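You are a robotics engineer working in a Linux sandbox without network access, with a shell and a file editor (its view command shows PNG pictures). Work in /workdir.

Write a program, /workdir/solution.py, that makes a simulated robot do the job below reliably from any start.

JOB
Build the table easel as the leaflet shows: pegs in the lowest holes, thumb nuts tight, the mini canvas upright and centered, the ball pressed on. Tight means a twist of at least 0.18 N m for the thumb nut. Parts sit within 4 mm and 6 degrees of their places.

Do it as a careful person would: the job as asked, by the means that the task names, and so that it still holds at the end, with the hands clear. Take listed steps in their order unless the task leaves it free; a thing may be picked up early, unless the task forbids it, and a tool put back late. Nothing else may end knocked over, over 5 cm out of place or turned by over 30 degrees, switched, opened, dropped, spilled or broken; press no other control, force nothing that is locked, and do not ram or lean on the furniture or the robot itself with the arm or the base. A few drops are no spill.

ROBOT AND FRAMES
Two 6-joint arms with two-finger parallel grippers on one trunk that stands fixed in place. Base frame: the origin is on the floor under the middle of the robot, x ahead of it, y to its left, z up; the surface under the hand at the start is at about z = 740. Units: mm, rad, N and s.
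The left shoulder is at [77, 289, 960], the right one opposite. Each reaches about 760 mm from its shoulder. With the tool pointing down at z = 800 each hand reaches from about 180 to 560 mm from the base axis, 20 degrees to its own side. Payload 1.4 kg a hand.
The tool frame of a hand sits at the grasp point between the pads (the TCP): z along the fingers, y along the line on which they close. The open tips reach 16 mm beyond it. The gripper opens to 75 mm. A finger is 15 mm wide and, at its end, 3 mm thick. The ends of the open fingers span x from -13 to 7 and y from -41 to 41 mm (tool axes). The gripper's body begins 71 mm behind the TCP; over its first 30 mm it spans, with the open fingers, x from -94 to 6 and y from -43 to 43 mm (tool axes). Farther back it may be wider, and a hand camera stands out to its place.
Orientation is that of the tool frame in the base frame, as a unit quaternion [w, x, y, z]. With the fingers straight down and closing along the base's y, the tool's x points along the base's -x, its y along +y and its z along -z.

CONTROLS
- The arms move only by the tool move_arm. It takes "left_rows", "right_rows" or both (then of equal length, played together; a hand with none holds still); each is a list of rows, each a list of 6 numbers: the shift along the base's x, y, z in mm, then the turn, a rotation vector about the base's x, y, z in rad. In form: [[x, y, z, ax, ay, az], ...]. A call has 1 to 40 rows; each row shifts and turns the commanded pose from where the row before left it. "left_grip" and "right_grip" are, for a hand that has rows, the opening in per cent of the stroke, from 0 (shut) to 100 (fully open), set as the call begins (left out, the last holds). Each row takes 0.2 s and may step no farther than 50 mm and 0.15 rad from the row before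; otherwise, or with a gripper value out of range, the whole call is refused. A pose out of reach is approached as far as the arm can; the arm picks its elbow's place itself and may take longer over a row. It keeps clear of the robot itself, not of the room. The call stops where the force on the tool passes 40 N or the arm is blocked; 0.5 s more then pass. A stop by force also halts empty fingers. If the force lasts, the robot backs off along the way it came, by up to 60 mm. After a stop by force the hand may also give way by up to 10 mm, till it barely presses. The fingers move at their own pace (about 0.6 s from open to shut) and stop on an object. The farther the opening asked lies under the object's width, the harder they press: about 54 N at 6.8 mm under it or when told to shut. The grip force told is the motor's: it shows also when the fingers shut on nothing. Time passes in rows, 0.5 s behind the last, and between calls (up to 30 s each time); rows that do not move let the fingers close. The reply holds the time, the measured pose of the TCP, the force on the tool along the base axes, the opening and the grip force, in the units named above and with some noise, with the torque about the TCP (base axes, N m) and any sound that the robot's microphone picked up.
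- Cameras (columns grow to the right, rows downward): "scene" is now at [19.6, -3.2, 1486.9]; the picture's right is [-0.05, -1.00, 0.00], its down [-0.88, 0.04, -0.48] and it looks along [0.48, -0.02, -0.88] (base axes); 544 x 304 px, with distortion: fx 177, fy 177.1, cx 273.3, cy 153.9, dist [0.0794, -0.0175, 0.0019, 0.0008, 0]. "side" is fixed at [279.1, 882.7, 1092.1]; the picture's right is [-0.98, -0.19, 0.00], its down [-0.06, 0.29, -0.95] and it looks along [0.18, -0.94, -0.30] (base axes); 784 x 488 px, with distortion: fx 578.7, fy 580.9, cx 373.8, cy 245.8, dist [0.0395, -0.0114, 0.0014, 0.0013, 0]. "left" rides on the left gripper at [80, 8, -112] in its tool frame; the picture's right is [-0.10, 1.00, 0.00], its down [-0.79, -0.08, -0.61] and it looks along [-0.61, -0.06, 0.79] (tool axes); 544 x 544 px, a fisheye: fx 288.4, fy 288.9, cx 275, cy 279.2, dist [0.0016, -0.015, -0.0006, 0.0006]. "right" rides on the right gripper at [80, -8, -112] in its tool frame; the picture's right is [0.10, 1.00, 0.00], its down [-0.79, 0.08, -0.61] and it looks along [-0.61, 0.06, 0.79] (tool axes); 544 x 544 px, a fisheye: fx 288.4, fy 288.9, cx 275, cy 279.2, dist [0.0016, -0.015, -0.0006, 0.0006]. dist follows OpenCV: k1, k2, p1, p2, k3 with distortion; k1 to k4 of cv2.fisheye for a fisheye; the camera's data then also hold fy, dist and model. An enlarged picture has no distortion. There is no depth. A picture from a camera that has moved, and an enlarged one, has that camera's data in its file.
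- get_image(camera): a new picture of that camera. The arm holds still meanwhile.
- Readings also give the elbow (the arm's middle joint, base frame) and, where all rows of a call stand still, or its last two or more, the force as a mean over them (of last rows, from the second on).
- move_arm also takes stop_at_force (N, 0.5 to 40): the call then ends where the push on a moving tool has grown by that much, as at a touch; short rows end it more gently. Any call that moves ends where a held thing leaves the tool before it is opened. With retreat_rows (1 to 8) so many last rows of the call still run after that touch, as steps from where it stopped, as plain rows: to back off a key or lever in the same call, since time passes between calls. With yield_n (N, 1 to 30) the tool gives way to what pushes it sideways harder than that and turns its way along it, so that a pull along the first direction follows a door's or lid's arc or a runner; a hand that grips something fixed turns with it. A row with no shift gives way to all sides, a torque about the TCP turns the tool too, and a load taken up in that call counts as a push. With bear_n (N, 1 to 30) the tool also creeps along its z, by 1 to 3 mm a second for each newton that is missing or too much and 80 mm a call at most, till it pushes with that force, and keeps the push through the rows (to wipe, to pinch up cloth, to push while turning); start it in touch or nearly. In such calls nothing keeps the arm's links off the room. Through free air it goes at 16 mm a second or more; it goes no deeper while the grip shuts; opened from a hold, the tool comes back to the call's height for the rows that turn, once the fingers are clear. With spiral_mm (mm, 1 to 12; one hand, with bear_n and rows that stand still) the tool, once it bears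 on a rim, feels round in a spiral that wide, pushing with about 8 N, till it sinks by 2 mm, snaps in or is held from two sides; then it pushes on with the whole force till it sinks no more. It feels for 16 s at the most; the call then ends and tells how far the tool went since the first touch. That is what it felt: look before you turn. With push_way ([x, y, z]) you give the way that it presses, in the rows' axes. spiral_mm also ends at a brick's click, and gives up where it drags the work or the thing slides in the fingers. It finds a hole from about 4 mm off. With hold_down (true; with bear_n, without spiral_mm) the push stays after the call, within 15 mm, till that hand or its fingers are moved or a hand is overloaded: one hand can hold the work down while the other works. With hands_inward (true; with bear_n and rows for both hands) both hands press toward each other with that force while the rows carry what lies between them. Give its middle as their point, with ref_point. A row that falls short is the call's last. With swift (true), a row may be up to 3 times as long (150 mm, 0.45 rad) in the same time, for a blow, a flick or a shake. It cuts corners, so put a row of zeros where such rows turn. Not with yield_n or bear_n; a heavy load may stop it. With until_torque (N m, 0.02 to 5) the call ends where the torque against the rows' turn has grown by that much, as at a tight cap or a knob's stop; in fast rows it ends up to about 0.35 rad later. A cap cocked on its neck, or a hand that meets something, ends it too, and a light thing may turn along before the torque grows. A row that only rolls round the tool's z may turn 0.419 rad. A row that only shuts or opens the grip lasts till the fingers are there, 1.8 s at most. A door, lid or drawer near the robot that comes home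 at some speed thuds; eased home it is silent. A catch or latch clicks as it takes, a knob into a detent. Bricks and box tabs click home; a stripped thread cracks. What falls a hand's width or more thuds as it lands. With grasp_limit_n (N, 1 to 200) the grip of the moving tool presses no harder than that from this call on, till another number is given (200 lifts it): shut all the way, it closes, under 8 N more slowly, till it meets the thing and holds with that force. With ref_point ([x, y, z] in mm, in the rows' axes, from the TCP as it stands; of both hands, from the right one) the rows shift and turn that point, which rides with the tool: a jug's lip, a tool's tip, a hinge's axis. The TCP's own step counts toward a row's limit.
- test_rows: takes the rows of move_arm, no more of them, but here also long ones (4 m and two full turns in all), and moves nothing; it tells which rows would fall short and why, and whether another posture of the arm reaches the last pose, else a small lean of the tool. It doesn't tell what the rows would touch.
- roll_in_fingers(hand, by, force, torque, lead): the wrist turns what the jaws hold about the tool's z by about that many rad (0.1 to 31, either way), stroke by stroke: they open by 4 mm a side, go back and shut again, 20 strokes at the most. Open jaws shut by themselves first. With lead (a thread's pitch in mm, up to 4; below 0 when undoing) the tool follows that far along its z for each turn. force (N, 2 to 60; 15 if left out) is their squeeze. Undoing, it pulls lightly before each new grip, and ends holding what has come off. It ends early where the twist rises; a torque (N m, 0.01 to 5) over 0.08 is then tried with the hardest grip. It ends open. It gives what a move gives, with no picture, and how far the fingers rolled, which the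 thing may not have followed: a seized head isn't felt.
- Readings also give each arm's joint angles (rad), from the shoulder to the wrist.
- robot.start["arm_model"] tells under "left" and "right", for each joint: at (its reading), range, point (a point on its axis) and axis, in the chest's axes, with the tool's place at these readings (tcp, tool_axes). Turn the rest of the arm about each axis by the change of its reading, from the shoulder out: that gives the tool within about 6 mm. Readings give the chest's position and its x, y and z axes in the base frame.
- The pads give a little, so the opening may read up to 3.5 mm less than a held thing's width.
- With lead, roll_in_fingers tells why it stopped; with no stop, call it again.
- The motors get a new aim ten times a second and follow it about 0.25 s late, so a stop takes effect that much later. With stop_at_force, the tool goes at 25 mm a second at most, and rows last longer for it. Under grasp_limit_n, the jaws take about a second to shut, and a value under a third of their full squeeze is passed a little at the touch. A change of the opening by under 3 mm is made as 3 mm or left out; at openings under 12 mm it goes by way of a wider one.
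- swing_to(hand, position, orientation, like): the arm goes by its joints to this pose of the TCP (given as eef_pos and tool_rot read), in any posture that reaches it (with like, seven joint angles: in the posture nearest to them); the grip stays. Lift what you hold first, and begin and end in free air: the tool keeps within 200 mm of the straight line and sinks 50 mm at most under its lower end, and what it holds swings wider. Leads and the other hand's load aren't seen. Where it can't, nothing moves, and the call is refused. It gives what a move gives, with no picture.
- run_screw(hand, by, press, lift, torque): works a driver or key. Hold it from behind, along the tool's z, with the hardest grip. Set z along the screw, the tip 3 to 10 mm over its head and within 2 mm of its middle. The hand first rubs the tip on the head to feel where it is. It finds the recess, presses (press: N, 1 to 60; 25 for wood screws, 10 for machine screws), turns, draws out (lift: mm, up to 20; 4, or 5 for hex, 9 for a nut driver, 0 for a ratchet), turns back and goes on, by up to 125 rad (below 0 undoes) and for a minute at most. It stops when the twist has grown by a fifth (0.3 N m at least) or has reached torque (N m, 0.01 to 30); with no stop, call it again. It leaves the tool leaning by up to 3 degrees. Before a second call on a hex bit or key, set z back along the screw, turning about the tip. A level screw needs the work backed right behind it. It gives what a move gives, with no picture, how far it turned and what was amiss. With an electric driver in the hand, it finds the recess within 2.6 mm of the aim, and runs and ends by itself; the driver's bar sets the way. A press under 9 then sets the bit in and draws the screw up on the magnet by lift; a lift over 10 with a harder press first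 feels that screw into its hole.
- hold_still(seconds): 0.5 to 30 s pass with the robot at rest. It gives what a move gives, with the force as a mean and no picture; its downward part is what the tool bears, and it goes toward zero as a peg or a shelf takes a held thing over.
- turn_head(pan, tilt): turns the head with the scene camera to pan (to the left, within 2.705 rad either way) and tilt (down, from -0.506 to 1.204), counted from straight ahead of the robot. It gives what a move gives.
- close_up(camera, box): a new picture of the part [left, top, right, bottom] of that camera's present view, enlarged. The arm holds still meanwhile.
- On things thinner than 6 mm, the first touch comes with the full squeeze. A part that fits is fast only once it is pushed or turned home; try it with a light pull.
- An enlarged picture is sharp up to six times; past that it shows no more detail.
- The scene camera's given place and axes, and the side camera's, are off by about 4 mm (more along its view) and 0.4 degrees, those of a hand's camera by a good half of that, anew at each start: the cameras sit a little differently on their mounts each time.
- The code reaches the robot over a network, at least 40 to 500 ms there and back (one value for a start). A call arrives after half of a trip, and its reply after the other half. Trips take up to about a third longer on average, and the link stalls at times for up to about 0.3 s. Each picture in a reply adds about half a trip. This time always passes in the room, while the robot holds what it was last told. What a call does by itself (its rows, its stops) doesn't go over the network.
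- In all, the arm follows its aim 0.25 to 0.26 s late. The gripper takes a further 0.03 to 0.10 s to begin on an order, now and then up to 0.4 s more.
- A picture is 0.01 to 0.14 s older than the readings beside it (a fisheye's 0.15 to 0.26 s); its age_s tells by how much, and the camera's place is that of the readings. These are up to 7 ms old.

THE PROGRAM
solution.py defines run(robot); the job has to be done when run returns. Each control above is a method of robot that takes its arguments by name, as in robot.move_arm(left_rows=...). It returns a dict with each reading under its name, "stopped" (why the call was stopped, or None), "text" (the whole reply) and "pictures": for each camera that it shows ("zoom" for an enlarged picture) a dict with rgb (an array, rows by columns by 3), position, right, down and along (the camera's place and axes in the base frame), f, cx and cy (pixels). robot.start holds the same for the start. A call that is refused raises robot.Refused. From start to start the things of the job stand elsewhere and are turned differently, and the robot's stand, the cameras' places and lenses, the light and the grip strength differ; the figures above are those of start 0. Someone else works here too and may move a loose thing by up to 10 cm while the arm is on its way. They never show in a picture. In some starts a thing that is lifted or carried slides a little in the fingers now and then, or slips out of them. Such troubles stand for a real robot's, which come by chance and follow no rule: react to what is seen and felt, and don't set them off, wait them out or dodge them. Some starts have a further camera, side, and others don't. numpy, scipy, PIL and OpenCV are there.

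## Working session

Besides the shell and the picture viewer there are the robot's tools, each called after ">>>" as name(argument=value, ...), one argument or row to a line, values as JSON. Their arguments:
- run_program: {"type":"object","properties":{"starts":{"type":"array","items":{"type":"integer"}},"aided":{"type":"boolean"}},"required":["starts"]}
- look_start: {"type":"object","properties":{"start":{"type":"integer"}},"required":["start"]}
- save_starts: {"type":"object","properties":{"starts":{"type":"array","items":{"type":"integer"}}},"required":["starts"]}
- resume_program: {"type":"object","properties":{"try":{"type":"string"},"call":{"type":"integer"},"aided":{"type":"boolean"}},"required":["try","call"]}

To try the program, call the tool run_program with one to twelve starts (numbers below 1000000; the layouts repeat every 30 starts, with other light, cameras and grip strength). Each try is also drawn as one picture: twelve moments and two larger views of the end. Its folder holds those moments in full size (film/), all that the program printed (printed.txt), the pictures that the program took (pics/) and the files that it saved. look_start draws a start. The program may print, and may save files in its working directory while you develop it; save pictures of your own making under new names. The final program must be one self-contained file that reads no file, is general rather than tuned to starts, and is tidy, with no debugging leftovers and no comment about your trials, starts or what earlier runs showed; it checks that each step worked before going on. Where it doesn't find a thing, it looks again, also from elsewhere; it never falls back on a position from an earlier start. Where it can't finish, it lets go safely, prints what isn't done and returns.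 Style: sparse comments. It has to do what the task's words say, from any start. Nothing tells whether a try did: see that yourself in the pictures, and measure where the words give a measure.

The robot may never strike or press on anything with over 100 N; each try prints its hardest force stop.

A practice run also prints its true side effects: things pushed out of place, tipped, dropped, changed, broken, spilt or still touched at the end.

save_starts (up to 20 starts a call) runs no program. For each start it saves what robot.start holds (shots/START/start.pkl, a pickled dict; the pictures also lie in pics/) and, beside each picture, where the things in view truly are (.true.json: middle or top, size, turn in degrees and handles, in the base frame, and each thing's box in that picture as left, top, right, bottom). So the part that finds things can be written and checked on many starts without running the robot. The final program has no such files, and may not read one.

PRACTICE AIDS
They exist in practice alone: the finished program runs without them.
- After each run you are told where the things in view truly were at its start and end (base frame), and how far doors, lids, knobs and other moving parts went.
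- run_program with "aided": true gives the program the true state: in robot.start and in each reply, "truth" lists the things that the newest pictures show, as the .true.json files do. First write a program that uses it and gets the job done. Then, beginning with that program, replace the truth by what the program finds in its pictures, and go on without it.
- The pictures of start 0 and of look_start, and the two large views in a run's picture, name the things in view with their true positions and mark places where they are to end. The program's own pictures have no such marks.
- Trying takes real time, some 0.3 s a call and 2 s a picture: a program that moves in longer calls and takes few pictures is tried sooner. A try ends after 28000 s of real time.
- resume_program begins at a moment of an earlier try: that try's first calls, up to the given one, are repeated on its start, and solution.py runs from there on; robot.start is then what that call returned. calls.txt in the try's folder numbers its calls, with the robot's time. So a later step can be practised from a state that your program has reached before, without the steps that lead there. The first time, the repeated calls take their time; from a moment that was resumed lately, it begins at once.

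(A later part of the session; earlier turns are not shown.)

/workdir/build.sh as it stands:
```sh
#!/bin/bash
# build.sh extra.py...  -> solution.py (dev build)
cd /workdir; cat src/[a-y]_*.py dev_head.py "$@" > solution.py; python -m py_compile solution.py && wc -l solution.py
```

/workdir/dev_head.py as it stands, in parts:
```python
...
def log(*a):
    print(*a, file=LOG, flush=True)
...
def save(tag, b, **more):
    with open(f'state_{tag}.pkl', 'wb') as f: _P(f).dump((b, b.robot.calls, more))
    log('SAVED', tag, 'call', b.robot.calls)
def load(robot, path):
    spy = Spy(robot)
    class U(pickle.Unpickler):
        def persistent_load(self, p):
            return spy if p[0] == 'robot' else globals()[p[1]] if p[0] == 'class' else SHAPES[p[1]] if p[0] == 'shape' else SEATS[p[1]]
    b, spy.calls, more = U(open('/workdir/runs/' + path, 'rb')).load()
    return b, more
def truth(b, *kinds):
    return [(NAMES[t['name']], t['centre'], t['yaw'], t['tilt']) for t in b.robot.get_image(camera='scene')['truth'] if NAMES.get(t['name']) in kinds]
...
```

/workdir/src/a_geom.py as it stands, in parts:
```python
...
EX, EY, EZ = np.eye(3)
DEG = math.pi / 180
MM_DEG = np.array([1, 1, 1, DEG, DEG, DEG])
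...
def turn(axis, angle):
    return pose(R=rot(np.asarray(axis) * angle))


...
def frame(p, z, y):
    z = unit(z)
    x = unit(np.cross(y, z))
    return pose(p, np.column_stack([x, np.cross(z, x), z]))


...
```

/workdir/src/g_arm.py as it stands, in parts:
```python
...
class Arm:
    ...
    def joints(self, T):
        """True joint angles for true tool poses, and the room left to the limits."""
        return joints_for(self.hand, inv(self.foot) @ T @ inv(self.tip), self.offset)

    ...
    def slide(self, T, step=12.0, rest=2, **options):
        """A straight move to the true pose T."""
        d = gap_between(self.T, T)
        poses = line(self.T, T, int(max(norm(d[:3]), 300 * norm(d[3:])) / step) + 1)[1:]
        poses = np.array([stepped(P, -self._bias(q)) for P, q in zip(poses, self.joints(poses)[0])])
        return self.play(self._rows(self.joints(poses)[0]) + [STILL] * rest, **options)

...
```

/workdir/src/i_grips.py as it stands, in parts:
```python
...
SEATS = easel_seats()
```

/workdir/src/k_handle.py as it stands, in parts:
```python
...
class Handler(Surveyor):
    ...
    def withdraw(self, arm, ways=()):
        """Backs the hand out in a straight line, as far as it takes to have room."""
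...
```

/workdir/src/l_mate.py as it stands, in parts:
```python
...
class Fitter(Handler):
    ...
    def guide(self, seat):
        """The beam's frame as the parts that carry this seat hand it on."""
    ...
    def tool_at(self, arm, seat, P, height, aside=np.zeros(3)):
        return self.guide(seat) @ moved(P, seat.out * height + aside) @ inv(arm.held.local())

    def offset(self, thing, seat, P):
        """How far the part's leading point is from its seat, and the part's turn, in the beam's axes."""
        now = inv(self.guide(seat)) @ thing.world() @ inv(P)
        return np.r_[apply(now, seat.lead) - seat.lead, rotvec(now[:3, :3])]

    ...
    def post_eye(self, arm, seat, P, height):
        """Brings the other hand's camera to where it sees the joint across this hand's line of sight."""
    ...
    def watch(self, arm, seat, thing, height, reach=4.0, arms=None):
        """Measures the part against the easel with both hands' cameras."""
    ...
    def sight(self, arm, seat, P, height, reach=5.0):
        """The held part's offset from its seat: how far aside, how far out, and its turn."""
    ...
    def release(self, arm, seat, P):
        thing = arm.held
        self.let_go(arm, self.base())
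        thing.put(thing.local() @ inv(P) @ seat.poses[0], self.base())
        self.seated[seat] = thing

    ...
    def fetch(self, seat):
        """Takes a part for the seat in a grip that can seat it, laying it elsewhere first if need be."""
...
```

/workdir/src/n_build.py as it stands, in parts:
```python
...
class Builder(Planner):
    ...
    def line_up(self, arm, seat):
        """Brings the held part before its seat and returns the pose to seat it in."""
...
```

```bash
cd /workdir && cat src/k_handle.py src/l_mate.py
```

```text
# ---------------------------------------------------------------- taking and putting down

NEVER = 1e3
HOVER = 50.0


def strain(value, ample, least):
    """A cost that grows as a margin shrinks from ample to least."""
    return np.where(value < least, NEVER, 4 * (np.maximum(0, ample - value) / (ample - least)) ** 2)


class Plan:
    def __init__(self, cost, arm, coming, shut, width, goal):
        self.cost, self.arm, self.coming, self.shut, self.width, self.goal = cost, arm, coming, shut, width, goal
        self.gap = min(75.0, width + 15)


class Handler(Surveyor):
    def reach_cost(self, arm, T):
        """The cost of runs of tool poses (last axis but two) for the arm's joints."""
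        q, room = arm.joints(T)
        jump = np.abs(np.diff(q, axis=-2)).max((-1, -2)) > 0.9
        return strain(room.min(-1), 0.25, 0.03) + NEVER * jump

    def room_cost(self, arm, T, gaps, bodies):
        """The cost of runs of tool poses for what they pass close to."""
        cost = np.zeros(len(T))
        for gap in np.unique(gaps):
            runs = T[gaps == gap]
            flat = runs.reshape(-1, 4, 4)
            clear = np.minimum(hand_gaps(flat, gap, bodies + [PLATFORM], 5),
                               Space(arm, None, bodies, gap).limbs(arm.joints(flat)[0]) + 4)
            cost[gaps == gap] = strain(clear.reshape(len(runs), -1).min(1), 7, 1)
        return cost

    def approach(self, T):
        """Tool poses on the way down to grips T."""
        away = -0.6 * T[..., :3, 2] + 0.4 * EZ
        return np.stack([moved(T, away * s) for s in (0, 20, HOVER)], -3)

    def pick_costs(self, arm, thing, T, coming, width, cost, most=120):
        runs = self.approach(T @ coming)
        cost = cost + self.reach_cost(arm, runs)
        order = np.argsort(cost)
        best, rest = order[:most][cost[order[:most]] < NEVER], order[most:]
        cost[rest] = NEVER
        stand_in = Node(T, shape=thing.shape)
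        bodies = [t for t in self.things if t is not thing] + self.fixtures
        cost[best] += self.room_cost(arm, runs[best], np.minimum(75, width[best] + 15), bodies)
        own = hand_gaps(runs[best, 0], 75, [stand_in], NEVER) if thing.kind != "base" else np.full(len(best), FAR)
        cost[best] += strain(own, 4, 0)
        return cost

    def spots(self, thing, T=None, count=500):
        """Free places on the table, with the part lying as it does now or as at T."""
        T, rng = thing.world() if T is None else T, self.rng
        T = moved(T, -apply(T, thing.shape.centre) * (1, 1, 0))
        spots = np.array([shift(rng.uniform(self.edge + 40, 560), rng.uniform(-380, 450)) @ turn(EZ, rng.uniform(0, 7))
                          @ T for _ in range(count)])
        covered = apply(spots, CLOUDS[thing.kind][::4])
        border = np.minimum(covered[..., 0].min(1) - self.edge, covered[..., 1].min(1) - self.ends[0])
        spots = spots[border > (70 if thing.kind in ("peg", "ball") else 15)]
        bodies = [t for t in self.things if t is not thing] + self.fixtures + self.reserved
        clear = part_gaps(thing.kind, spots, bodies, table=False)
        return spots[clear > 14], strain(clear[clear > 14], FAR, 14) / 2

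    def look_at(self, arm, thing, reach, either_way=False):
        """Finds a lying part exactly; with either_way it may also lie end for end."""
        T, centre = thing.world(), middle(thing)
        view = arm.snap(centre + (thing.shape.radius + reach + 8) * OCTAHEDRON)
        rivals = [T, shift(*centre) @ turn(EZ, math.pi) @ shift(*-centre) @ T][:1 + either_way]
        likeness = []
        for rival in rivals + [None]:
            if rival is None:
                best = int(np.argmax(likeness))
                if best == len(rivals) - 1:
                    break
            arm.loosen()
            start = rivals[best] if rival is None else rival
            thing.put(start, play=lying_play(start, reach / 3, reach * 15 / thing.shape.radius + 1))
            self.fit(arm, [view], [thing], reach, 2)
            fit = self.fit(arm, [view], [thing], 4, 2)
            likeness.append(fit.likeness(thing) + 0.02 * (rival is T))
        log("look", thing.kind, round(fit.quality(thing), 2), np.round(likeness, 2), thing.play @ thing.x / MM_DEG, arm.tool.play @ arm.tool.x / MM_DEG)
        if fit.quality(thing) < 0.55:
            show(fit, [view])
            thing.put(T).doubted = True
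            raise Trouble(f"the {thing.kind} isn't where it was")
        fit.keep(thing)
        arm.learn(fit)
        if best:
            raise Trouble(f"the {thing.kind} lies the other way round")

    def check_hold(self, arm):
        """Finds how the part sits in the fingers."""
        thing = arm.held
        if arm.gap > 2:
            view = arm.snap(apply(arm.T, (10, 0, 10) + min(thing.shape.radius + 25, 110) * OCTAHEDRON))
            arm.tool.loosen()
            for slip in (2, 7, 16):
                self.hold(arm, thing, inv(thing.T), slip)
                self.fit(arm, [view], [thing], 3 * slip, 2)
                fit = self.fit(arm, [view], [thing], 3, 2)
                log("hold", thing.kind, round(fit.quality(thing), 2), thing.play @ thing.x / MM_DEG, arm.gap)
                if fit.quality(thing) > 0.72 - 0.012 * slip:
                    fit.keep(thing)
                    return
            show(fit, [view])
            thing.x[:] = 0
        raise Trouble(f"the {thing.kind} isn't in the fingers as it should be")

    def hold(self, arm, thing, shut, slip=2.0):
        """Hangs the part on the tool; the pads leave it little play across themselves."""
        spread = (slip, 0.4, slip, 1.2, 1.5 * slip, 1.2) * MM_DEG
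        thing.put(inv(shut), arm.tool).loosen(np.kron(np.eye(2), shut[:3, :3]) * spread, apply(shut, (0, 0, PAD)))
        arm.held = thing

    def pick(self, thing, plan):
        arm = plan.arm
        self.park(self.other(arm))
        self.go(arm, arm.joints(self.approach(thing.world() @ plan.coming)[-1])[0], plan.gap)
        self.look_at(arm, thing, 14, thing.kind in ("mast", "upright", "ledge", "clamp", "peg"))
        arm.slide(self.approach(thing.world() @ plan.coming)[1], trust=0.4)
        self.look_at(arm, thing, 5)
        arm.slide(thing.world() @ plan.coming, 6, stop_at_force=14)
        log("at grip", gap_between(thing.world() @ plan.coming, arm.T) / MM_DEG, arm.stopped, arm.force)
        arm.set_gap(0)
        log("shut", arm.gap, plan.width, arm.force)
        if abs(arm.gap + 1 - plan.width) > 3.5:
            arm.set_gap(plan.gap)
            raise Trouble(f"the fingers missed the {thing.kind}")
        thing.taken_from = thing.world()
        self.hold(arm, thing, plan.shut)
        arm.slide(moved(arm.T, (38 if thing.kind == "canvas" else 22) * EZ), 8)
        self.check_hold(arm)

    def withdraw(self, arm, ways=()):
        """Backs the hand out in a straight line, as far as it takes to have room."""
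        space, steps, best = self.space(arm), np.arange(0, 161, 8.0), (-NEVER, None)
        for way in (*ways, -arm.T[:3, 2], EZ, unit(EZ - arm.T[:3, 2])):
            run = np.array([moved(arm.T, way * s) for s in steps])
            q, room = arm.joints(run)
            clear = space.gaps(q)
            fine = np.cumprod((room > 0.02) & (clear > min(2, clear[0] - 1))).astype(bool)
            merit = np.where(fine, np.minimum(clear, 22) - steps / 40 + np.minimum(steps, 32) / 8, -NEVER)
            best = max(best, (merit.max(), run[merit.argmax()]), key=lambda b: b[0])
        if best[1] is not None:
            arm.slide(best[1], 8)

    def let_go(self, arm, parent=None):
        """Takes the strain off the arm, and opens in two steps so that nothing is sent rolling."""
        thing, T, width = arm.held, arm.held.world(), arm.gap
        arm.slide(arm.T, rest=0, trust=0)
        for more in (5, 13):
            arm.set_gap(min(75, width + more))
        arm.held = None
        return thing.put(T if parent is None else inv(parent.world()) @ T, parent)

    def put_down(self, arm, T):
        thing = arm.held
        self.go(arm, arm.joints(moved(T, 25 * EZ) @ inv(thing.local()))[0])
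        self.check_hold(arm)
        arm.slide(moved(T, 6 * EZ) @ inv(thing.local()), rest=0, trust=0.4)
        arm.slide(moved(T, -1 * EZ) @ inv(thing.local()), 3, stop_at_force=10, trust=0)
        log("put", arm.stopped, arm.force, gap_between(T, thing.world()) / MM_DEG)
        self.let_go(arm).put(T, play=lying_play(T, 3, 3))
        self.withdraw(arm)

    def transfer_plan(self, thing, spots, spot_costs, rough=True):
        """The best grip that takes a part from where it lies to one of the spots."""
        coming, shut, width, dislike = grips_for(thing, rough)
        bodies, plans = [t for t in self.things if t is not thing] + self.fixtures, []
        for arm in self.arms:
            runs = self.approach(spots[:, None] @ shut)
            there = self.reach_cost(arm, runs) + spot_costs[:, None]
            here = self.pick_costs(arm, thing, thing.world(), coming, width, dislike + there.min(0)) - there.min(0)
            total = here + there
            s, g = np.unravel_index(np.argsort(total, axis=None)[:150], total.shape)
            s, g = s[total[s, g] < NEVER / 2], g[total[s, g] < NEVER / 2]
            cost = total[s, g] + self.room_cost(arm, runs[s, g], np.minimum(75, width[g] + 13), bodies)
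            plans += [Plan(c, arm, coming[j], shut[j], width[j], spots[i]) for c, i, j in zip(cost, s, g) if c < NEVER]
        return min(plans, key=lambda p: p.cost, default=None)

    def seat_costs(self, arm, seat, thing, shut, width, beam):
        """For each grip, the cost of the best of the seat's poses, and that pose."""
        runs = beam @ seat.ways[None] @ shut[:, None, None]
        cost = self.reach_cost(arm, runs)
        g, p = np.nonzero(cost < NEVER)
        bodies = [t for t in self.things if t is not thing] + self.fixtures
        cost[g, p] += self.room_cost(arm, runs[g, p], np.minimum(75, width[g] + 10), bodies)
        return cost.min(1), seat.poses[cost.argmin(1)]


# ---------------------------------------------------------------- putting parts together

class Fitter(Handler):
    def __init__(self, robot):
        super().__init__(robot)
        self.seated, self.eye, self.site, self.at_seat = {}, None, None, None

    def beam(self):
        return self.base().world() @ BEAM

    def guide(self, seat):
        """The beam's frame as the parts that carry this seat hand it on."""
        def via(kind, side=0):
            host = next(s for s in self.seated if s.kind == kind and s.side == side)
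            return self.seated[host].world() @ inv(host.poses[0])

        beam = self.beam()
        if seat.kind in ("peg", "nut"):
            return via("upright", seat.side)
        if seat.kind in ("ledge", "rail"):
            a, b = (apply(via("upright", i), (x, 0, 135)) for i, x in enumerate((-SOCKET_X, SOCKET_X)))
            up = unit((a + b) / 2 - beam[:3, 3])
            return frame((a + b) / 2 - 135 * up, up, np.cross(up, b - a))
        if seat.kind == "mast":
            return frame(beam[:3, 3], apply(via("rail"), (0, 0, 135)) - beam[:3, 3], beam[:3, 1])
        if seat.kind == "canvas":
            return moved(beam, apply(via("ledge"), seat.lead) - apply(beam, seat.lead))
        return beam if seat.kind == "upright" else via("mast")

    def tool_at(self, arm, seat, P, height, aside=np.zeros(3)):
        return self.guide(seat) @ moved(P, seat.out * height + aside) @ inv(arm.held.local())

    def offset(self, thing, seat, P):
        """How far the part's leading point is from its seat, and the part's turn, in the beam's axes."""
        now = inv(self.guide(seat)) @ thing.world() @ inv(P)
        return np.r_[apply(now, seat.lead) - seat.lead, rotvec(now[:3, :3])]

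    def loosen_easel(self, reach):
        base = self.base()
        base.put(base.local(), play=lying_play(base.local(), reach / 3, reach / 6))
        for seat, thing in self.seated.items():
            thing.put(thing.local(), base).loosen(seat.play, apply(inv(seat.poses[0]), seat.lead))

    def post_eye(self, arm, seat, P, height):
        """Brings the other hand's camera to where it sees the joint across this hand's line of sight."""
        eye, thing = self.other(arm), arm.held
        spot = apply(self.guide(seat), seat.lead + seat.out * height)
        tools = np.array([self.tool_at(arm, seat, P, h) for h in np.linspace(0, seat.travel + 20, 4)])
        at_work = self.tool_at(arm, seat, P, height + 4)
        stand_ins = [Node(T @ thing.local(), shape=thing.shape) for T in (*tools, at_work)]
        others = [t for t in self.things if t is not thing]
        space = Space(eye, arm, others + stand_ins + self.fixtures, eye.gap, other_q=arm.joints(tools)[0])
        q = self.viewpoints(eye, spot, 4000, 190, 330, 0.5)
        C = eye.links(q)[2] @ eye.lens.T
        rays, own = spot - C[:, :3, 3], unit(spot - (at_work @ arm.lens.T)[:3, 3])
        far = norm(rays, axis=1)
        merit = norm(np.cross(rays, own), axis=1) / far - far / 600 - 0.05 * np.abs(q - eye.q).max(1, initial=0)
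        order = np.argsort(-merit)[:400]
        order = order[space.gaps(q[order]) > 28][:60] if len(q) else order
        groups = [[stand_ins[-1]], [self.base(), *self.seated.values()]]
        kinds = [[thing.kind], [t.kind for t in groups[1]]]
        marks = [np.vstack([apply(t.world(), CLOUDS[k]) for t, k in zip(*g)]) for g in zip(groups, kinds)]
        span = thing.shape.radius if seat.kind in ("ledge", "rail") else 0
        marks = [m[np.argsort(np.maximum(norm(m - spot, axis=1), span * self.rng.uniform(size=len(m))))[:50]] for m in marks]
        hand = [Node(at_work, shape=s) for s in (arm.fingers.shape, HAND_BODY)]
        limbs = limb_balls(arm, *arm.links(arm.joints(at_work[None])[0])[:2])[0]
        for i in order:
            own_fingers = Node(C[i] @ inv(eye.lens.T), shape=eye.fingers.shape)
            shares = [seen_share(C[i], m, others + [stand_ins[-1], own_fingers] + hand, limbs) for m in marks]
            merit[i] += 4 * min(0.4, *shares) + sum(shares) / 2
        for i in sorted(order, key=lambda i: -merit[i])[:4]:
            corners = self.space(eye).route(q[i], 22, 150)
            if corners:
                eye.follow(corners)
                log("eye", len(q), len(order), round(merit[i], 2), round(far[i]), rays[i] / far[i], own)
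                self.eye = eye
                return

    def watch(self, arm, seat, thing, height, reach=4.0, arms=None):
        """Measures the part against the easel with both hands' cameras."""
        spot = apply(self.guide(seat), seat.lead + seat.out * height)
        span = 115 if seat.kind in ("ledge", "rail", "canvas") else 62
        arms = arms or [a for a in (arm, self.eye) if a]
        views = [a.snap(np.vstack([spot + span * OCTAHEDRON, middle(thing) + 20 * OCTAHEDRON])) for a in arms]
        self.loosen_easel(reach)
        if thing is arm.held:
            self.hold(arm, thing, inv(thing.local()), reach / 6)
        targets = list(dict.fromkeys([thing, self.base(), *self.seated.values()]))
        fit = self.fit(arm, views, targets, reach)
        good = fit.quality(thing) > 0.4 and max(fit.quality(t) for t in targets if t is not thing) > 0.5
        log("   watch", seat.kind, [(t.kind, round(float(fit.quality(t)), 2)) for t in targets], [a.tool.play @ a.tool.x / MM_DEG for a in arms])
        show(fit, views)
        if good:
            for t in targets:
                fit.keep(t)
            for a in arms:
                a.learn(fit, False)
        for node in fit.nodes:
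            node.x[:] = 0
        return good

    def sight(self, arm, seat, P, height, reach=5.0):
        """The held part's offset from its seat: how far aside, how far out, and its turn."""
        if not (self.watch(arm, seat, arm.held, height, reach) or self.watch(arm, seat, arm.held, height, 3 * reach)):
            raise Trouble(f"the {arm.held.kind} can't be made out at the easel")
        d = self.offset(arm.held, seat, P)
        log(" sight", d / MM_DEG, "at", height, arm.force)
        out = d[:3] @ seat.out
        swing = SOCKET_X * abs(d[5]) if seat.kind in ("ledge", "rail") else 0
        return norm(d[:3] - out * seat.out) + swing, out, norm(d[3:])

    def thread(self, arm, seat, P, mouth, bite=4.0):
        """Gets the held part's leading end into a mouth, trying again where it lands on the rim."""
        aside = np.zeros(3)
        for attempt in range(10):
            for patience in (0, 0.4, 0.8):
                arm.slide(self.tool_at(arm, seat, P, mouth + 4, aside), 4, 1, trust=0.4)
                if self.sight(arm, seat, P, mouth)[0] < 0.6 * seat.capture + patience + norm(aside):
                    break
            arm.slide(self.tool_at(arm, seat, P, mouth - bite, aside), 3, 1, trust=0)
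            log("  read", self.offset(arm.held, seat, P) / MM_DEG)
            if self.sight(arm, seat, P, mouth, 7)[1] < mouth - 0.5 * bite:
                return
            arm.slide(moved(arm.T, self.guide(seat)[:3, :3] @ seat.out * 4), 4, 0, trust=0)
            aside = np.cross(seat.out, self.rng.normal(size=3)) * 0.12 * attempt
        raise Trouble(f"the {arm.held.kind} doesn't go in")

    def send_home(self, arm, seat, P):
        for beyond in (1.5, 4, 7):
            arm.slide(self.tool_at(arm, seat, P, -beyond), 4, trust=0)
            log("  read", self.offset(arm.held, seat, P) / MM_DEG)
            if self.sight(arm, seat, P, 8, 7)[1] < 1.3:
                return True
        return False

    def release(self, arm, seat, P):
        thing = arm.held
        self.let_go(arm, self.base())
        thing.put(thing.local() @ inv(P) @ seat.poses[0], self.base())
        self.seated[seat] = thing

    def grip_table(self, seat, thing, rough):
        """The part's grips, and for each arm what they cost at the seat, with the pose to seat it in."""
        coming, shut, width, dislike = grips_for(thing, rough)
        firm, which = np.unique(np.c_[shut.reshape(-1, 16), width].round(4), axis=0, return_inverse=True)
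        which = which.ravel()
        for arm in self.arms:
            cost, goals = self.seat_costs(arm, seat, thing, firm[:, :16].reshape(-1, 4, 4), firm[:, 16], self.beam())
            yield arm, coming, shut, width, cost[which] + dislike, goals[which]

    def direct_plan(self, seat, thing):
        plans = []
        for arm, coming, shut, width, cost, goals in self.grip_table(seat, thing, seat.kind == "canvas"):
            cost = self.pick_costs(arm, thing, thing.world(), coming, width, cost)
            i = cost.argmin()
            plans.append(Plan(cost[i], arm, coming[i], shut[i], width[i], goals[i]))
        return min(plans, key=lambda p: p.cost)

    def staged_plan(self, seat, thing):
        """Moves the part to a spot from which it can be seated."""
        spots, crowding = self.spots(thing)
        onward = np.full(len(spots), NEVER)
        for arm, coming, shut, width, cost, _ in self.grip_table(seat, thing, False):
            g = np.argsort(cost)[:30]
            total = cost[g] + self.reach_cost(arm, self.approach(spots[:, None] @ coming[g]))
            s = np.argsort(total.min(1))[:120]
            best = g[total[s].argmin(1)]
            bodies = [t for t in self.things if t is not thing] + self.fixtures
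            room = self.room_cost(arm, self.approach(spots[s] @ coming[best]), np.minimum(75, width[best] + 15), bodies)
            onward[s] = np.minimum(onward[s], total[s].min(1) + room)
        good = np.argsort(onward + crowding)[:60]
        return self.transfer_plan(thing, spots[good], (onward + crowding)[good])

    def fetch(self, seat):
        """Takes a part for the seat in a grip that can seat it, laying it elsewhere first if need be."""
        for moves in range(4):
            loose = [t for t in self.of_kind(seat.kind) if t.parent is None]
            if not loose:
                raise Trouble(f"the {seat.kind} can't be found")
            plan, thing = min(((self.direct_plan(seat, t), t) for t in loose), key=lambda p: p[0].cost)
            log("DIRECT", seat.kind, plan.arm.hand, round(plan.cost, 2), plan.shut[:3].round(2).tolist())
            if plan.cost > 4 + 3 * moves and seat.kind != "canvas":
                staged = [(self.staged_plan(seat, t), t) for t in loose]
                first, part = min(staged, key=lambda p: p[0].cost if p[0] else NEVER)
                log("STAGED", first and (first.arm.hand, round(first.cost, 2), first.goal[:3, 3]))
                if first and first.cost + 2 + 3 * moves < plan.cost:
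                    self.pick(part, first)
                    self.put_down(first.arm, first.goal)
                    continue
            if plan.cost >= NEVER:
                break
            self.pick(thing, plan)
            return plan.arm
        raise Trouble(f"no grip gets the {seat.kind} to its place")


def seen_share(C, points, bodies, limbs):
    """The share of the points that a camera at C has in plain view."""
    own = apply(inv(C), points)
    depth = norm(own, axis=1)
    rays, balls = own / depth[:, None], apply(inv(C), limbs)
    along = np.clip(rays @ balls.T, 0, depth[:, None])
    hidden = (norm(rays[:, None] * along[..., None] - balls, axis=-1) < LIMB_RADII).any(1)
    return ((first_hit(bodies, C, rays)[0] > depth - 2) & ~hidden & (rays[:, 2] > 0.65)).mean()
```

```bash
cd /workdir && cat src/j_survey.py src/m_site.py src/n_build.py
```

```text
# ---------------------------------------------------------------- keeping track of where things are

CUBE = np.array([(x, y, z) for x in (-1, 1) for y in (-1, 1) for z in (-1, 1)], float)
STAND = SHAPES["holder"].hulls + [hull + (0, 0, 6) for hull in SHAPES["canvas"].hulls]


class Surveyor(Bench):
    def overview(self):
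        for arm in self.arms:
            self.park(arm)
        if self.head is None:
            self.robot.turn_head(pan=0, tilt=1.07)
            whole = View(self.robot.get_image(camera="scene")["pictures"]["scene"])
            uv = whole.project([(x, y, TABLE) for x in (170, 900) for y in (-560, 740)])
            low, half = np.maximum(uv.min(0), 4), (np.minimum(uv.max(0), (whole.w - 5, whole.h - 5)) - uv.min(0)) / 2
            self.tiles = [[int(v) for v in np.r_[low + half * k - 4, low + half * k + half + 4]]
                          for k in ((0, 0), (0, 1), (1, 0), (1, 1))]
            self.head = Node(whole.T)
        self.overview_views = [View(self.robot.close_up(camera="scene", box=box)["pictures"]["zoom"]) for box in self.tiles]
        for view in self.overview_views:
            view.node = self.head
        return Plot(self.overview_views)

    def mask_room(self, plot, beyond=0):
        plot.unknown |= ((GROUND[..., 0] < self.edge - beyond) | (GROUND[..., 1] < self.ends[0])
                         | (GROUND[..., 1] > self.ends[1]))
        for body in self.fixtures + self.hands():
            plot.cover(body, 0)
        plot.unknown |= plot.outline(PLATFORM.shape.hulls[:1], np.eye(4))
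        for arm in self.arms:
            balls = limb_balls(arm, *arm.links(arm.q[None])[:2])[0]
            plot.unknown |= plot.outline([c + 0.7 * r * CUBE for c, r in zip(balls, LIMB_RADII) if c[2] + r < plot.eye[2]],
                                         np.eye(4))

    def first_survey(self):
        plot = self.overview()
        self.edge, *self.ends = plot.table_limits()
        self.mask_room(plot)
        found = plot.matches(STAND, shift(z=TABLE), plot.tinted[BLUE] | plot.tinted[BLACK] | plot.tinted[WHITE])
        if not found or found[0][0] < 0.5:
            raise Trouble("the canvas and its holder can't be found")
        T = found[0][1]
        facing = np.sign((plot.eye - T[:3, 3]) @ T[:3, 1])
        face = plot.outline([np.array([(x, 9 * facing, z) for x in (-80, 80) for z in (45, 140)])], T)
        painted = (plot.tinted[BLUE] | plot.tinted[BLACK])[face].mean() > 0.4
        T = T @ turn(EZ, math.pi * (painted == (facing > 0)))
        self.things = [new_thing("holder", T, 5, 2), new_thing("canvas", T @ shift(z=6), 5, 2)]
        Fit(plot.views, self.things, [], 10)
        for thing in self.things:
            thing.put(thing.local(), play=lying_play(T, 4, 1.5))
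            plot.cover(thing, 4)
        self.fixtures = [body for body in [plot.leaflet()] if body]
        self.mask_room(plot)
        self.find_missing(plot)

    def missing(self):
        return [kind for kind, n in KIT.items() for _ in range(n - len(self.of_kind(kind)))]

    def find_missing(self, plot):
        for kind in self.missing():
            thing = plot.find(kind, self.things + self.hands())
            log("found", kind, thing and middle(thing))
            if thing:
                self.things.append(thing)
                plot.cover(thing)

    def align_head(self):
        """Brings the first survey into line with what the hands have seen since."""
        self.head.loosen([5, 5, 6, 0.6, 0.6, 0.6])
        for reach in (16, 5):
            fit = Fit(self.overview_views, self.things, [], reach, 2)
        log("head", self.head.play @ self.head.x / MM_DEG, [round(fit.quality(t), 2) for t in self.things])
        for node in fit.nodes:
            fit.keep(node)
        self.head.loosen()

    def confirm(self, plot, group):
        """Checks that a thing, with what hangs on it, is where it was thought to be or hidden from view."""
        thing = group[0]
        if np.mean([plot.share(t, plot.unknown) for t in group]) > 0.6:
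            return not thing.doubted
        for t in group[1:]:
            t.loosen()
        thing.put(thing.local(), play=lying_play(thing.local(), 4, 400 / thing.shape.radius))
        for reach in (10, 4):
            fit = Fit(plot.views, group, self.things + self.hands(), reach, 2)
        tinted = plot.share(thing, plot.tinted[thing.shape.tint] | plot.tinted[BLACK] | plot.unknown)
        log("confirm", thing.kind, round(fit.quality(thing), 2), round(tinted, 2))
        good = fit.quality(thing) > (0.8 if thing.doubted else 0.62) and (tinted > 0.6 or len(group) > 1 or thing.kind == "canvas")
        thing.put(thing.local() if good else thing.T, play=lying_play(thing.T, 3, 1))
        return good

    def survey(self):
        """Looks over the table again and finds what has moved."""
        plot = self.overview()
        self.mask_room(plot)
        for thing in sorted((t for t in self.things if t.parent is None), key=lambda t: -t.shape.radius):
            group = [thing] + [t for t in self.things if t.parent is thing]
            if not self.confirm(plot, group):
                if len(group) > 1:
                    self.relocate(plot, group)
                elif thing.kind != "holder":
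                    self.things.remove(thing)
                    continue
            thing.doubted = False
            for t in group:
                plot.cover(t)
        self.find_missing(plot)
        self.search()

    def relocate(self, plot, group):
        hulls = [apply(inv(group[0].world()) @ t.world(), hull) for t in group for hull in t.shape.hulls]
        patch = np.any([plot.tinted[t.shape.tint] for t in group], 0) | plot.tinted[BLUE] * (len(group) > 10)
        found = plot.matches(hulls, shift(z=TABLE), patch)
        if found and found[0][0] > 0.5:
            group[0].put(found[0][1])
            self.confirm(plot, group)

    def search(self):
        """Looks with the hands into the places that the head can't see."""
        xs, ys = np.meshgrid(np.arange(self.edge - 30, 800, 22), np.arange(self.ends[0] + 10, self.ends[1], 22))
        ground = np.c_[xs.ravel(), ys.ravel(), np.full(xs.size, TABLE + 7)]
        bodies = self.things + self.fixtures + [PLATFORM]
        ground = ground[np.min([b.shape.distance(apply(inv(b.world()), ground)) for b in self.fixtures + [PLATFORM]], 0) > 0]
        need = np.where(in_view(self.head.world(), ground, bodies + self.hands(), 0), 0.02, 1.0)
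        for _ in range(8):
            if not set(self.missing()) - {"block"}:
                return
            options = []
            for arm in self.arms:
                aims = ground[self.rng.choice(len(ground), 12, p=need / need.sum())]
                q = np.vstack([self.viewpoints(arm, aim, 120, 260, 420, 1.5)[:6] for aim in aims])
                for qi in q[self.space(arm).gaps(q) > 35] if len(q) else []:
                    C = arm.links(qi)[2] @ arm.lens.T
                    seen = in_view(C, ground, bodies + [Node(C @ inv(arm.lens.T), shape=arm.fingers.shape)], 0.7)
                    seen &= norm(ground - C[:3, 3], axis=1) < 480
                    options.append((need @ seen, arm, qi, seen))
            _, arm, q, seen = max(options, key=lambda o: o[0])
            self.go(arm, q)
            view = arm.snap()
            arm.tool.loosen()
            plot = Plot([view])
            self.mask_room(plot, 40)
            for thing in self.things:
                plot.cover(thing, 4)
            self.find_missing(plot)
            need[seen] *= 0.05
            self.park(arm)


def in_view(C, points, bodies, cone):
    own = apply(inv(C), points)
    depth = norm(own, axis=1)
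    return (first_hit(bodies, C, own / depth[:, None])[0] > depth - 2) & (own[:, 2] > cone * depth)


# ---------------------------------------------------------------- choosing where the easel is built

STAGING = 2.0
YARD = Shape(GREY).box((-125, 125), (-107, 107), (0, 60)).done()


def built_before(seat, T):
    """Stand-ins for the easel on a base at T as it is when the seat's turn comes."""
    return [Node(T, shape=SHAPES["base"])] + [Node(T @ BEAM @ s.poses[0], shape=SHAPES[s.kind])
                                              for s in SEATS[:SEATS.index(seat)]]


class Planner(Fitter):
    def menu(self, seat):
        """Runs of tool poses (base's axes) that seat a part clear of the easel, their openings, and costs by arm."""
        thing, on_table = self.of_kind(seat.kind)[-seat.side], shift(0, 0, TABLE)
        coming, shut, width, dislike = grips_for(thing, seat.kind == "canvas")
        taking = np.array([self.pick_costs(a, thing, thing.world(), coming, width, dislike) for a in self.arms])
        if seat.kind != "canvas":
            taking = np.minimum(taking, dislike + STAGING)
        runs = (BEAM @ seat.ways[None] @ shut[:, None, None]).reshape(-1, 4, 4, 4)
        grip = np.repeat(np.arange(len(shut)), len(seat.poses))
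        _, first, which = np.unique(runs[:, 0].reshape(-1, 16).round(2) + 0.0, True, True, axis=0)
        cost = np.full((2, len(first)), NEVER)
        for row, values in zip(cost, taking):
            np.minimum.at(row, which.ravel(), values[grip])
        runs, gaps = runs[first], np.minimum(75, width[grip[first]] + 10)
        keep = np.flatnonzero((cost.min(0) < NEVER) & (runs[:, 0, 2, 2] < 0.3))
        keep = keep[np.argsort(cost.min(0)[keep] + self.rng.uniform(0, 2, len(keep)))[:600]]
        for gap in np.unique(gaps[keep]):
            k = keep[gaps[keep] == gap]
            clear = hand_gaps((on_table @ runs[k]).reshape(-1, 4, 4), gap, built_before(seat, on_table), 5)
            cost[:, k] += strain(clear.reshape(-1, 4).min(1), 7, 1)
        keep = keep[cost.min(0)[keep] < NEVER][:220]
        return runs[keep], gaps[keep], cost[:, keep]

    def in_the_way(self, T):
        yard = [Node(T, shape=YARD)]
        return [t for t in self.things if t.kind != "base" and part_gaps(t.kind, t.world()[None], yard, False)[0] < 0]

    def sites(self):
        """Poses of the base from which every part can be seated, and their costs."""
        grid = [(x, y, a) for x in np.arange(self.edge + 100, 560, 20) for y in np.arange(-200, 241, 25)
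                for a in np.arange(24) * 15 * DEG]
        T = np.array([shift(x, y, TABLE) @ turn(EZ, a) for x, y, a in grid] + [self.base().world()])
        T = T[apply(T, CLOUDS["base"])[..., 0].min(1) > self.edge + 3]
        fixed = [t for t in self.things if t.kind in ("holder", "block", "canvas")] + self.fixtures
        cost = strain(part_gaps("base", T, fixed, False), 40, 10)
        for thing in self.things:
            if thing.kind in GRIPS and thing.kind not in ("base", "canvas"):
                own = apply(np.linalg.inv(T), apply(thing.world(), CLOUDS[thing.kind][::3]))
                cost += 1.2 * (np.abs(own[..., :2]) < YARD.high[:2]).all(2).any(1)
        menus = {seat: self.menu(seat) for seat in SEATS}
        for seat in sorted(SEATS, key=lambda s: len(menus[s][0])):
            T, cost = T[cost < NEVER], cost[cost < NEVER]
            runs, _, extra = menus[seat]
            ends = T[:, None, None] @ runs[:, ::3]
            cost += np.min([(self.reach_cost(a, ends) + e).min(1, initial=NEVER) for a, e in zip(self.arms, extra)], 0)
        best = np.argsort(cost)[:40]
        T, cost = T[best], cost[best]
        for i in np.flatnonzero(cost < NEVER):
            for seat, (runs, gaps, extra) in menus.items():
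                free, hindered = [], []
                for arm, e in zip(self.arms, extra):
                    plain = self.reach_cost(arm, T[i] @ runs) + e
                    k = np.argsort(plain)[:12]
                    poses = (T[i] @ runs[k]).reshape(-1, 4, 4)
                    limbs = Space(arm, None, built_before(seat, T[i]) + fixed, 0).limbs(arm.joints(poses)[0]) + 4
                    clear = np.minimum(limbs, hand_gaps(poses, gaps[k].max(), fixed + [PLATFORM], NEVER))
                    free.append(plain.min())
                    hindered.append((plain[k] + strain(clear.reshape(-1, 4).min(1), 20, 4)).min())
                cost[i] += min(hindered) - min(free)
        return T[cost < NEVER], cost[cost < NEVER]

    def carry(self, thing, plan):
        if plan is None:
            raise Trouble(f"the {thing.kind} can't be moved")
        self.pick(thing, plan)
        self.put_down(plan.arm, plan.goal)

    def clear_away(self, thing):
        spots, crowding = self.spots(thing)
        near = norm(apply(spots, [thing.shape.centre])[:, 0, :2] - self.site[:2, 3], axis=1)
        cost = crowding + np.maximum(0, 260 - near) / 50
        best = np.argsort(cost)[:60]
        self.carry(thing, self.transfer_plan(thing, spots[best], cost[best]))

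    def make_site(self):
        """Clears the place chosen for the easel and sets the base down there."""
        base = self.base()
        if self.site is None:
            T, cost = self.sites()
            if not len(T):
                raise Trouble("there is no place to build the easel")
            self.site = T[np.argmin(cost - 1.5 * np.isclose(T, base.world()).all((1, 2)))]
            self.reserved = [Node(self.site, shape=YARD)]
            log("SITE", self.site[:3, 3], yaw_of(self.site) / DEG, cost.min())
        for thing in self.in_the_way(self.site):
            if thing.kind in GRIPS and thing.kind != "canvas":
                self.clear_away(thing)
        for _ in range(4):
            d = gap_between(base.world(), self.site)
            if norm(d[:2]) < 14 and abs(d[5]) < 6 * DEG:
                return
            plan = self.transfer_plan(base, self.site[None], np.zeros(1))
            log("BASE", plan and (plan.arm.hand, plan.cost))
            if plan is None or plan.cost > 12:
                spots = np.array([moved(self.site @ turn(EZ, a * 20 * DEG), (x, y, 0)) for a in range(18)
                                  for x in (0, 40) for y in (-60, 0, 60)])
                spots = spots[apply(spots, CLOUDS["base"])[..., 0].min(1) > self.edge]
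                cost = strain(part_gaps("base", spots, [t for t in self.things if t is not base], False), 25, 8)
                halfway = self.transfer_plan(base, spots, cost + np.abs(gap_between(spots, self.site)[:, 5]))
                log("HALFWAY", halfway and (halfway.arm.hand, halfway.cost))
                plan = halfway if plan is None or halfway and halfway.cost + 5 < plan.cost else plan
            self.carry(base, plan)
            self.look_at(plan.arm, base, 10)
        raise Trouble("the base can't be brought to its place")


# ---------------------------------------------------------------- the job

class Builder(Planner):
    def prepare(self):
        for arm in self.arms:
            self.aim_camera(arm)
            arm.follow([PARKED])
        self.first_survey()
        if not self.of_kind("base"):
            raise Trouble("the base can't be found")
        self.base().loosen()
        for arm in self.arms:
            self.calibrate(arm)
            self.park(arm)
        self.align_head()
        self.search()

    def line_up(self, arm, seat):
        """Brings the held part before its seat and returns the pose to seat it in."""
        thing = arm.held
        for _ in range(3):
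            cost, P = self.seat_costs(arm, seat, thing, inv(thing.local())[None], np.array([arm.gap]), self.guide(seat))
            log("line up", cost)
            if cost[0] >= NEVER:
                break
            before = thing.local()
            self.go(arm, arm.joints(self.tool_at(arm, seat, P[0], seat.travel + 18))[0])
            self.check_hold(arm)
            slid = gap_between(before, thing.local())
            if norm(slid[:3]) + 100 * norm(slid[3:]) < 6:
                return P[0]
        raise Trouble(f"the {thing.kind} is held badly")

    def install(self, seat):
        arm = self.fetch(seat)
        thing, P = arm.held, self.line_up(arm, seat)
        self.post_eye(arm, seat, P, seat.mouths[0])
        self.sight(arm, seat, P, seat.mouths[0], 8)
        save(f"{SEATS.index(seat)}h", self, P=P)
        self.at_seat = seat
        for mouth in seat.mouths:
            self.thread(arm, seat, P, mouth)
        log("HOME", self.send_home(arm, seat, P))
        self.release(arm, seat, P)
        self.withdraw(arm)
        self.at_seat = None
        self.watch(arm, seat, thing, 10, 6)
        log("after", self.offset(thing, seat, seat.poses[0]) / MM_DEG)
        if self.eye:
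            self.park(self.eye)
            self.eye = None

    def lay_down(self, arm):
        thing = arm.held
        spots, cost = self.spots(thing, thing.taken_from)
        runs = self.approach(spots @ inv(thing.local()))
        cost = cost + self.reach_cost(arm, runs)
        best = np.argsort(cost)[:60]
        bodies = [t for t in self.things if t is not thing] + self.fixtures
        cost = cost[best] + self.room_cost(arm, runs[best], np.full(len(best), min(75, arm.gap + 13)), bodies)
        self.put_down(arm, spots[best[cost.argmin()]])

    def recover(self):
        """Frees the hands and takes stock."""
        ways = [self.guide(self.at_seat)[:3, :3] @ self.at_seat.out] if self.at_seat else []
        for arm in sorted(self.arms, key=lambda a: a.held is None):
            if arm.held and arm.gap < 2:
                self.things.remove(arm.held)
                arm.held = None
            if arm.held is None and arm.gap < 30:
                arm.set_gap(30)
            if arm.held and self.at_seat:
                out = self.offset(arm.held, self.at_seat, self.at_seat.poses[0])[:3] @ self.at_seat.out
                arm.slide(moved(arm.T, ways[0] * max(0, self.at_seat.travel + 10 - out)), 6)
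            self.withdraw(arm, ways)
        self.eye = self.at_seat = None
        for arm in self.arms:
            if arm.held:
                self.park(self.other(arm))
                self.lay_down(arm)
        self.survey()

    def persist(self, step, *args):
        for attempt in range(6):
            try:
                if attempt:
                    self.recover()
                return step(*args)
            except Trouble as trouble:
                log("TROUBLE", trouble)
                last = trouble
        raise last
```

```bash
cd /workdir && cat > x9.py <<'EOF'
def run(robot):
    b, more = load(robot, '018_start3/state_6.pkl')
    seat = SEATS[6]
    arm = b.fetch(seat)
    thing, P = arm.held, b.line_up(arm, seat)
    b.post_eye(arm, seat, P, seat.mouths[0])
    b.sight(arm, seat, P, seat.mouths[0], 8)
    mouth = seat.mouths[0]
    for _ in range(2):
        arm.slide(b.tool_at(arm, seat, P, mouth + 4), 4, 1, trust=0.4)
        b.sight(arm, seat, P, mouth)
    log(truth(b, 'nut', 'upright', 'base'))
    save('6h', b, P=P)
    for h in (1, -2, -5):
        arm.slide(b.tool_at(arm, seat, P, mouth + h), 3, 1, trust=0)
        b.sight(arm, seat, P, mouth)
        log(truth(b, 'nut'))
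        save(f'6h{h}', b, P=P)
    log(arm.q, arm.T)
EOF
./build.sh x9.py; cat lastlog.sh; ls runs | tail -5
```

```text
2190 solution.py
#!/bin/bash
cd /workdir; d=${1:-$(ls -d runs/* | tail -1)}; echo $d; grep -v -e calibrate -e '^   try' -e '^  read' -e '^found' -e '^confirm' -e '^SAVED [0-9]*h' -e '^eye' -e '^put' -e '^   watch' -e '^look' -e '^hold' -e '^shut' -e '^at grip' $d/log.txt | awk '/shown/{s=$2;next}{print (s? "w" s:"") $0; s=""}' | cut -c1-220; tail -5 $d/printed.txt
017_start38
017_start39
017_start40
018_start3
018_start8
```

>>> resume_program(
  try="018_start3",
  call=454,
  aided=true,
)

```text
start 3: the program ran to its end; ended at 770 s after 32 calls; force stops 0; side effects: kit easel nut1 is still touched; picture: runs/019_start3/film.png
truly, at the start (base frame, mm): easel base middle [486.0, 133.0, 764.0], turned -156.0 degrees; easel upright middle [363.0, 415.0, 748.0], turned 0.0 degrees; ledge peg middle [492.0, -24.0, 747.0], turned -146.0 degrees; easel upright middle [436.0, 426.0, 748.0], turned 24.0 degrees; ledge peg middle [395.0, -169.0, 747.0], turned 33.0 degrees; canvas ledge middle [410.0, -91.0, 750.0], turned 179.0 degrees; cross rail middle [527.0, -323.0, 748.0], turned 169.0 degrees; easel mast middle [302.0, 467.0, 746.0], turned 3.0 degrees; mini canvas middle [600.0, 466.0, 821.0], turned -121.0 degrees; canvas clamp middle [589.0, -83.0, 753.0], turned 146.0 degrees; thumb nut middle [445.0, -241.0, 747.0], turned -155.0 degrees; thumb nut middle [311.0, -10.0, 747.0], turned 108.0 degrees; mast ball middle [389.0, -232.0, 751.0], turned 161.0 degrees; peg holder middle [310.0, -200.0, 755.0], turned -90.0 degrees
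truly, at the end (base frame, mm): easel base middle [339.0, 48.0, 764.0], turned -180.0 degrees; easel upright middle [274.0, 58.0, 848.0], turned 0.0 degrees; ledge peg middle [274.0, 69.0, 803.0], turned 176.0 degrees; easel upright middle [404.0, 58.0, 848.0], turned 0.0 degrees; ledge peg middle [404.0, 70.0, 803.0], turned 170.0 degrees; canvas ledge middle [339.0, 77.0, 821.0], turned -180.0 degrees; cross rail middle [338.0, 45.0, 916.0], turned -180.0 degrees; easel mast middle [302.0, 467.0, 746.0], turned 3.0 degrees; mini canvas middle [600.0, 466.0, 821.0], turned -121.0 degrees; canvas clamp middle [589.0, -83.0, 753.0], turned 146.0 degrees; thumb nut middle [445.0, -241.0, 747.0], turned -155.0 degrees; thumb nut middle [403.0, 42.0, 936.0], turned 114.0 degrees; mast ball middle [389.0, -232.0, 751.0], turned 161.0 degrees; peg holder middle [310.0, -200.0, 755.0], turned -90.0 degrees; canvas holder middle [601.0, 466.0, 755.0], turned -121.0 degrees; leaflet middle [780.0, 49.0, 873.0], turned -91.0 degrees
```

```bash
cd /workdir && cut -c1-330 runs/019_start3/log.txt; ls runs/019_start3; cat runs/019_start3/printed.txt
```

```text
DIRECT nut right 1.7 [[-0.97, 0.0, 0.26, -2.15], [0.0, 1.0, 0.0, 0.0], [-0.26, 0.0, -0.97, 19.01]]
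look nut 0.89 [1.36] [1.25 2.04 0.   0.   0.   0.7 ] [ 0.27 -0.16  0.7   0.03  0.12 -0.01]
look nut 0.91 [1.39] [-0.62  0.08  0.    0.    0.   -1.18] [-0.23 -0.04 -0.02  0.02  0.07 -0.01]
at grip [-0.5   1.21  0.96  0.11  0.05  0.23] None [-0.1   0.23  1.32]
shut 24.6 26 [-1.03  0.17  0.57]
hold nut 0.89 [ 1.63  0.44 -1.7   0.12 -0.69 -0.06] 24.6
line up [1.6]
hold nut 0.9 [ 0.31  0.   -0.3   0.05 -0.17 -0.05] 24.6
eye 679 60 2.52 268 [ 0.14 -0.97 -0.19] [ 0.69  0.16 -0.7 ]
   watch nut [('nut', 0.75), ('base', 0.86), ('upright', 0.8), ('upright', 0.0), ('peg', 0.0), ('peg', 0.0), ('ledge', 0.86), ('rail', 0.97)] [array([-0.34, -0.65, -1.59,  0.23,  0.04, -0.12]), array([-0.42, -0.19, -1.15,  0.13,  0.06,  0.03])]
     shown 1
 sight [ 0.52  0.89 31.83  0.56 -1.23 -0.21] at 11.599999999999994 [-3.68 -4.05 -2.8 ]
   watch nut [('nut', 0.8), ('base', 0.93), ('upright', 0.84), ('upright', 0.0), ('peg', 0.0), ('peg', 0.0), ('ledge', 0.89), ('rail', 0.96)] [array([ 0.07, -0.44,  0.1 ,  0.1 , -0.04, -0.  ]), array([-0.1 ,  0.1 , -0.52,  0.03, -0.02, -0.01])]
     shown 2
 sight [ 1.77  1.08 14.35  0.55 -0.28  0.84] at 11.599999999999994 [ 2.3  1.9 -0.1]
   watch nut [('nut', 0.78), ('base', 0.92), ('upright', 0.84), ('upright', 0.0), ('peg', 0.0), ('peg', 0.0), ('ledge', 0.91), ('rail', 0.96)] [array([ 0.18,  0.29, -0.03,  0.06,  0.02, -0.01]), array([-0.14, -0.2 ,  0.04,  0.02, -0.04,  0.01])]
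     shown 3
 sight [ 1.12 -0.17 14.75  0.08 -0.41  0.7 ] at 11.599999999999994 [2.  2.3 0.4]
[('base', [339.0, 48.0, 764.0], -180.0, 0), ('upright', [274.0, 58.0, 848.0], 0.0, 10), ('upright', [404.0, 59.0, 848.0], 0.0, 10), ('nut', [445.0, -241.0, 747.0], -155.0, 0), ('nut', [403.0, 41.0, 944.0], 116.0, 10)]
SAVED 6h call 474
   watch nut [('nut', 0.81), ('base', 0.95), ('upright', 0.83), ('upright', 0.0), ('peg', 0.0), ('peg', 0.0), ('ledge', 0.9), ('rail', 0.96)] [array([-0.02,  0.15, -0.37,  0.03,  0.01, -0.02]), array([-0.06, -0.03,  0.01,  0.01, -0.  ,  0.  ])]
     shown 4
 sight [ 0.58 -0.42 13.56 -0.51 -0.02  0.46] at 11.599999999999994 [-1.8 -2.  -0.7]
[('nut', [445.0, -241.0, 747.0], -155.0, 0), ('nut', [404.0, 42.0, 943.0], 115.0, 11)]
SAVED 6h1 call 478
   watch nut [('nut', 0.81), ('base', 0.93), ('upright', 0.86), ('upright', 0.0), ('peg', 0.0), ('peg', 0.0), ('ledge', 0.9), ('rail', 0.97)] [array([-0.04,  0.17, -0.05,  0.05, -0.02, -0.  ]), array([-0.01, -0.09,  0.03,  0.01,  0.  , -0.02])]
     shown 5
 sight [ 0.65  0.01 11.05 -0.29 -0.09  0.67] at 11.599999999999994 [-0.6  0.1 -0.2]
[('nut', [445.0, -241.0, 747.0], -155.0, 0), ('nut', [403.0, 42.0, 941.0], 115.0, 11)]
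SAVED 6h-2 call 482
   watch nut [('nut', 0.83), ('base', 0.92), ('upright', 0.88), ('upright', 0.0), ('peg', 0.0), ('peg', 0.0), ('ledge', 0.88), ('rail', 0.96)] [array([ 0.14, -0.37,  0.7 ,  0.02,  0.03, -0.  ]), array([ 0.04,  0.26, -0.16, -0.01,  0.05, -0.02])]
     shown 6
 sight [-0.23  2.46  5.95 -0.9  -0.35  0.25] at 11.599999999999994 [ 0.7  1.7 -0.3]
[('nut', [445.0, -241.0, 747.0], -155.0, 0), ('nut', [403.0, 42.0, 936.0], 114.0, 11)]
SAVED 6h-5 call 486
[0.73 0.69 1.05 1.1  1.61 0.79] [[ -0.96   0.04   0.27 404.54]
 [  0.08   0.98   0.16  41.01]
 [ -0.26   0.17  -0.95 951.34]
 [  0.     0.     0.     1.  ]]
calls.txt
film
film.png
log.txt
pics
printed.txt
solution.py
state_6h-2.pkl
state_6h-5.pkl
state_6h.pkl
state_6h1.pkl
w001.jpg
w002.jpg
w003.jpg
w004.jpg
w005.jpg
w006.jpg
```

View /workdir/runs/019_start3/w006.jpg

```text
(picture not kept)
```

```bash
cd /workdir && cat > x9.py <<'EOF'
def run(robot):
    b, more = load(robot, '019_start3/state_6h-5.pkl')
    seat, P = SEATS[6], more['P']
    arm = next(a for a in b.arms if a.held); thing = arm.held
    for h in (3, 0, -3):
        arm.slide(b.tool_at(arm, seat, P, h), 3, 1, trust=0)
        b.sight(arm, seat, P, 8)
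        log(truth(b, 'nut'))
    b.release(arm, seat, P)
    b.withdraw(arm)
    b.watch(arm, seat, thing, 10, 6)
    log("after", b.offset(thing, seat, seat.poses[0]) / MM_DEG)
    log(truth(b, 'nut', 'rail', 'upright'))
    save('6r', b)
    for a in np.arange(12) * 30:
        T = b.guide(seat) @ seat.poses[0] @ turn(EZ, a * DEG) @ frame((0, 0, 19), -EZ, EY)
        log(a, *arm.joints(T))
EOF
./build.sh x9.py
```

```text
2188 solution.py
```

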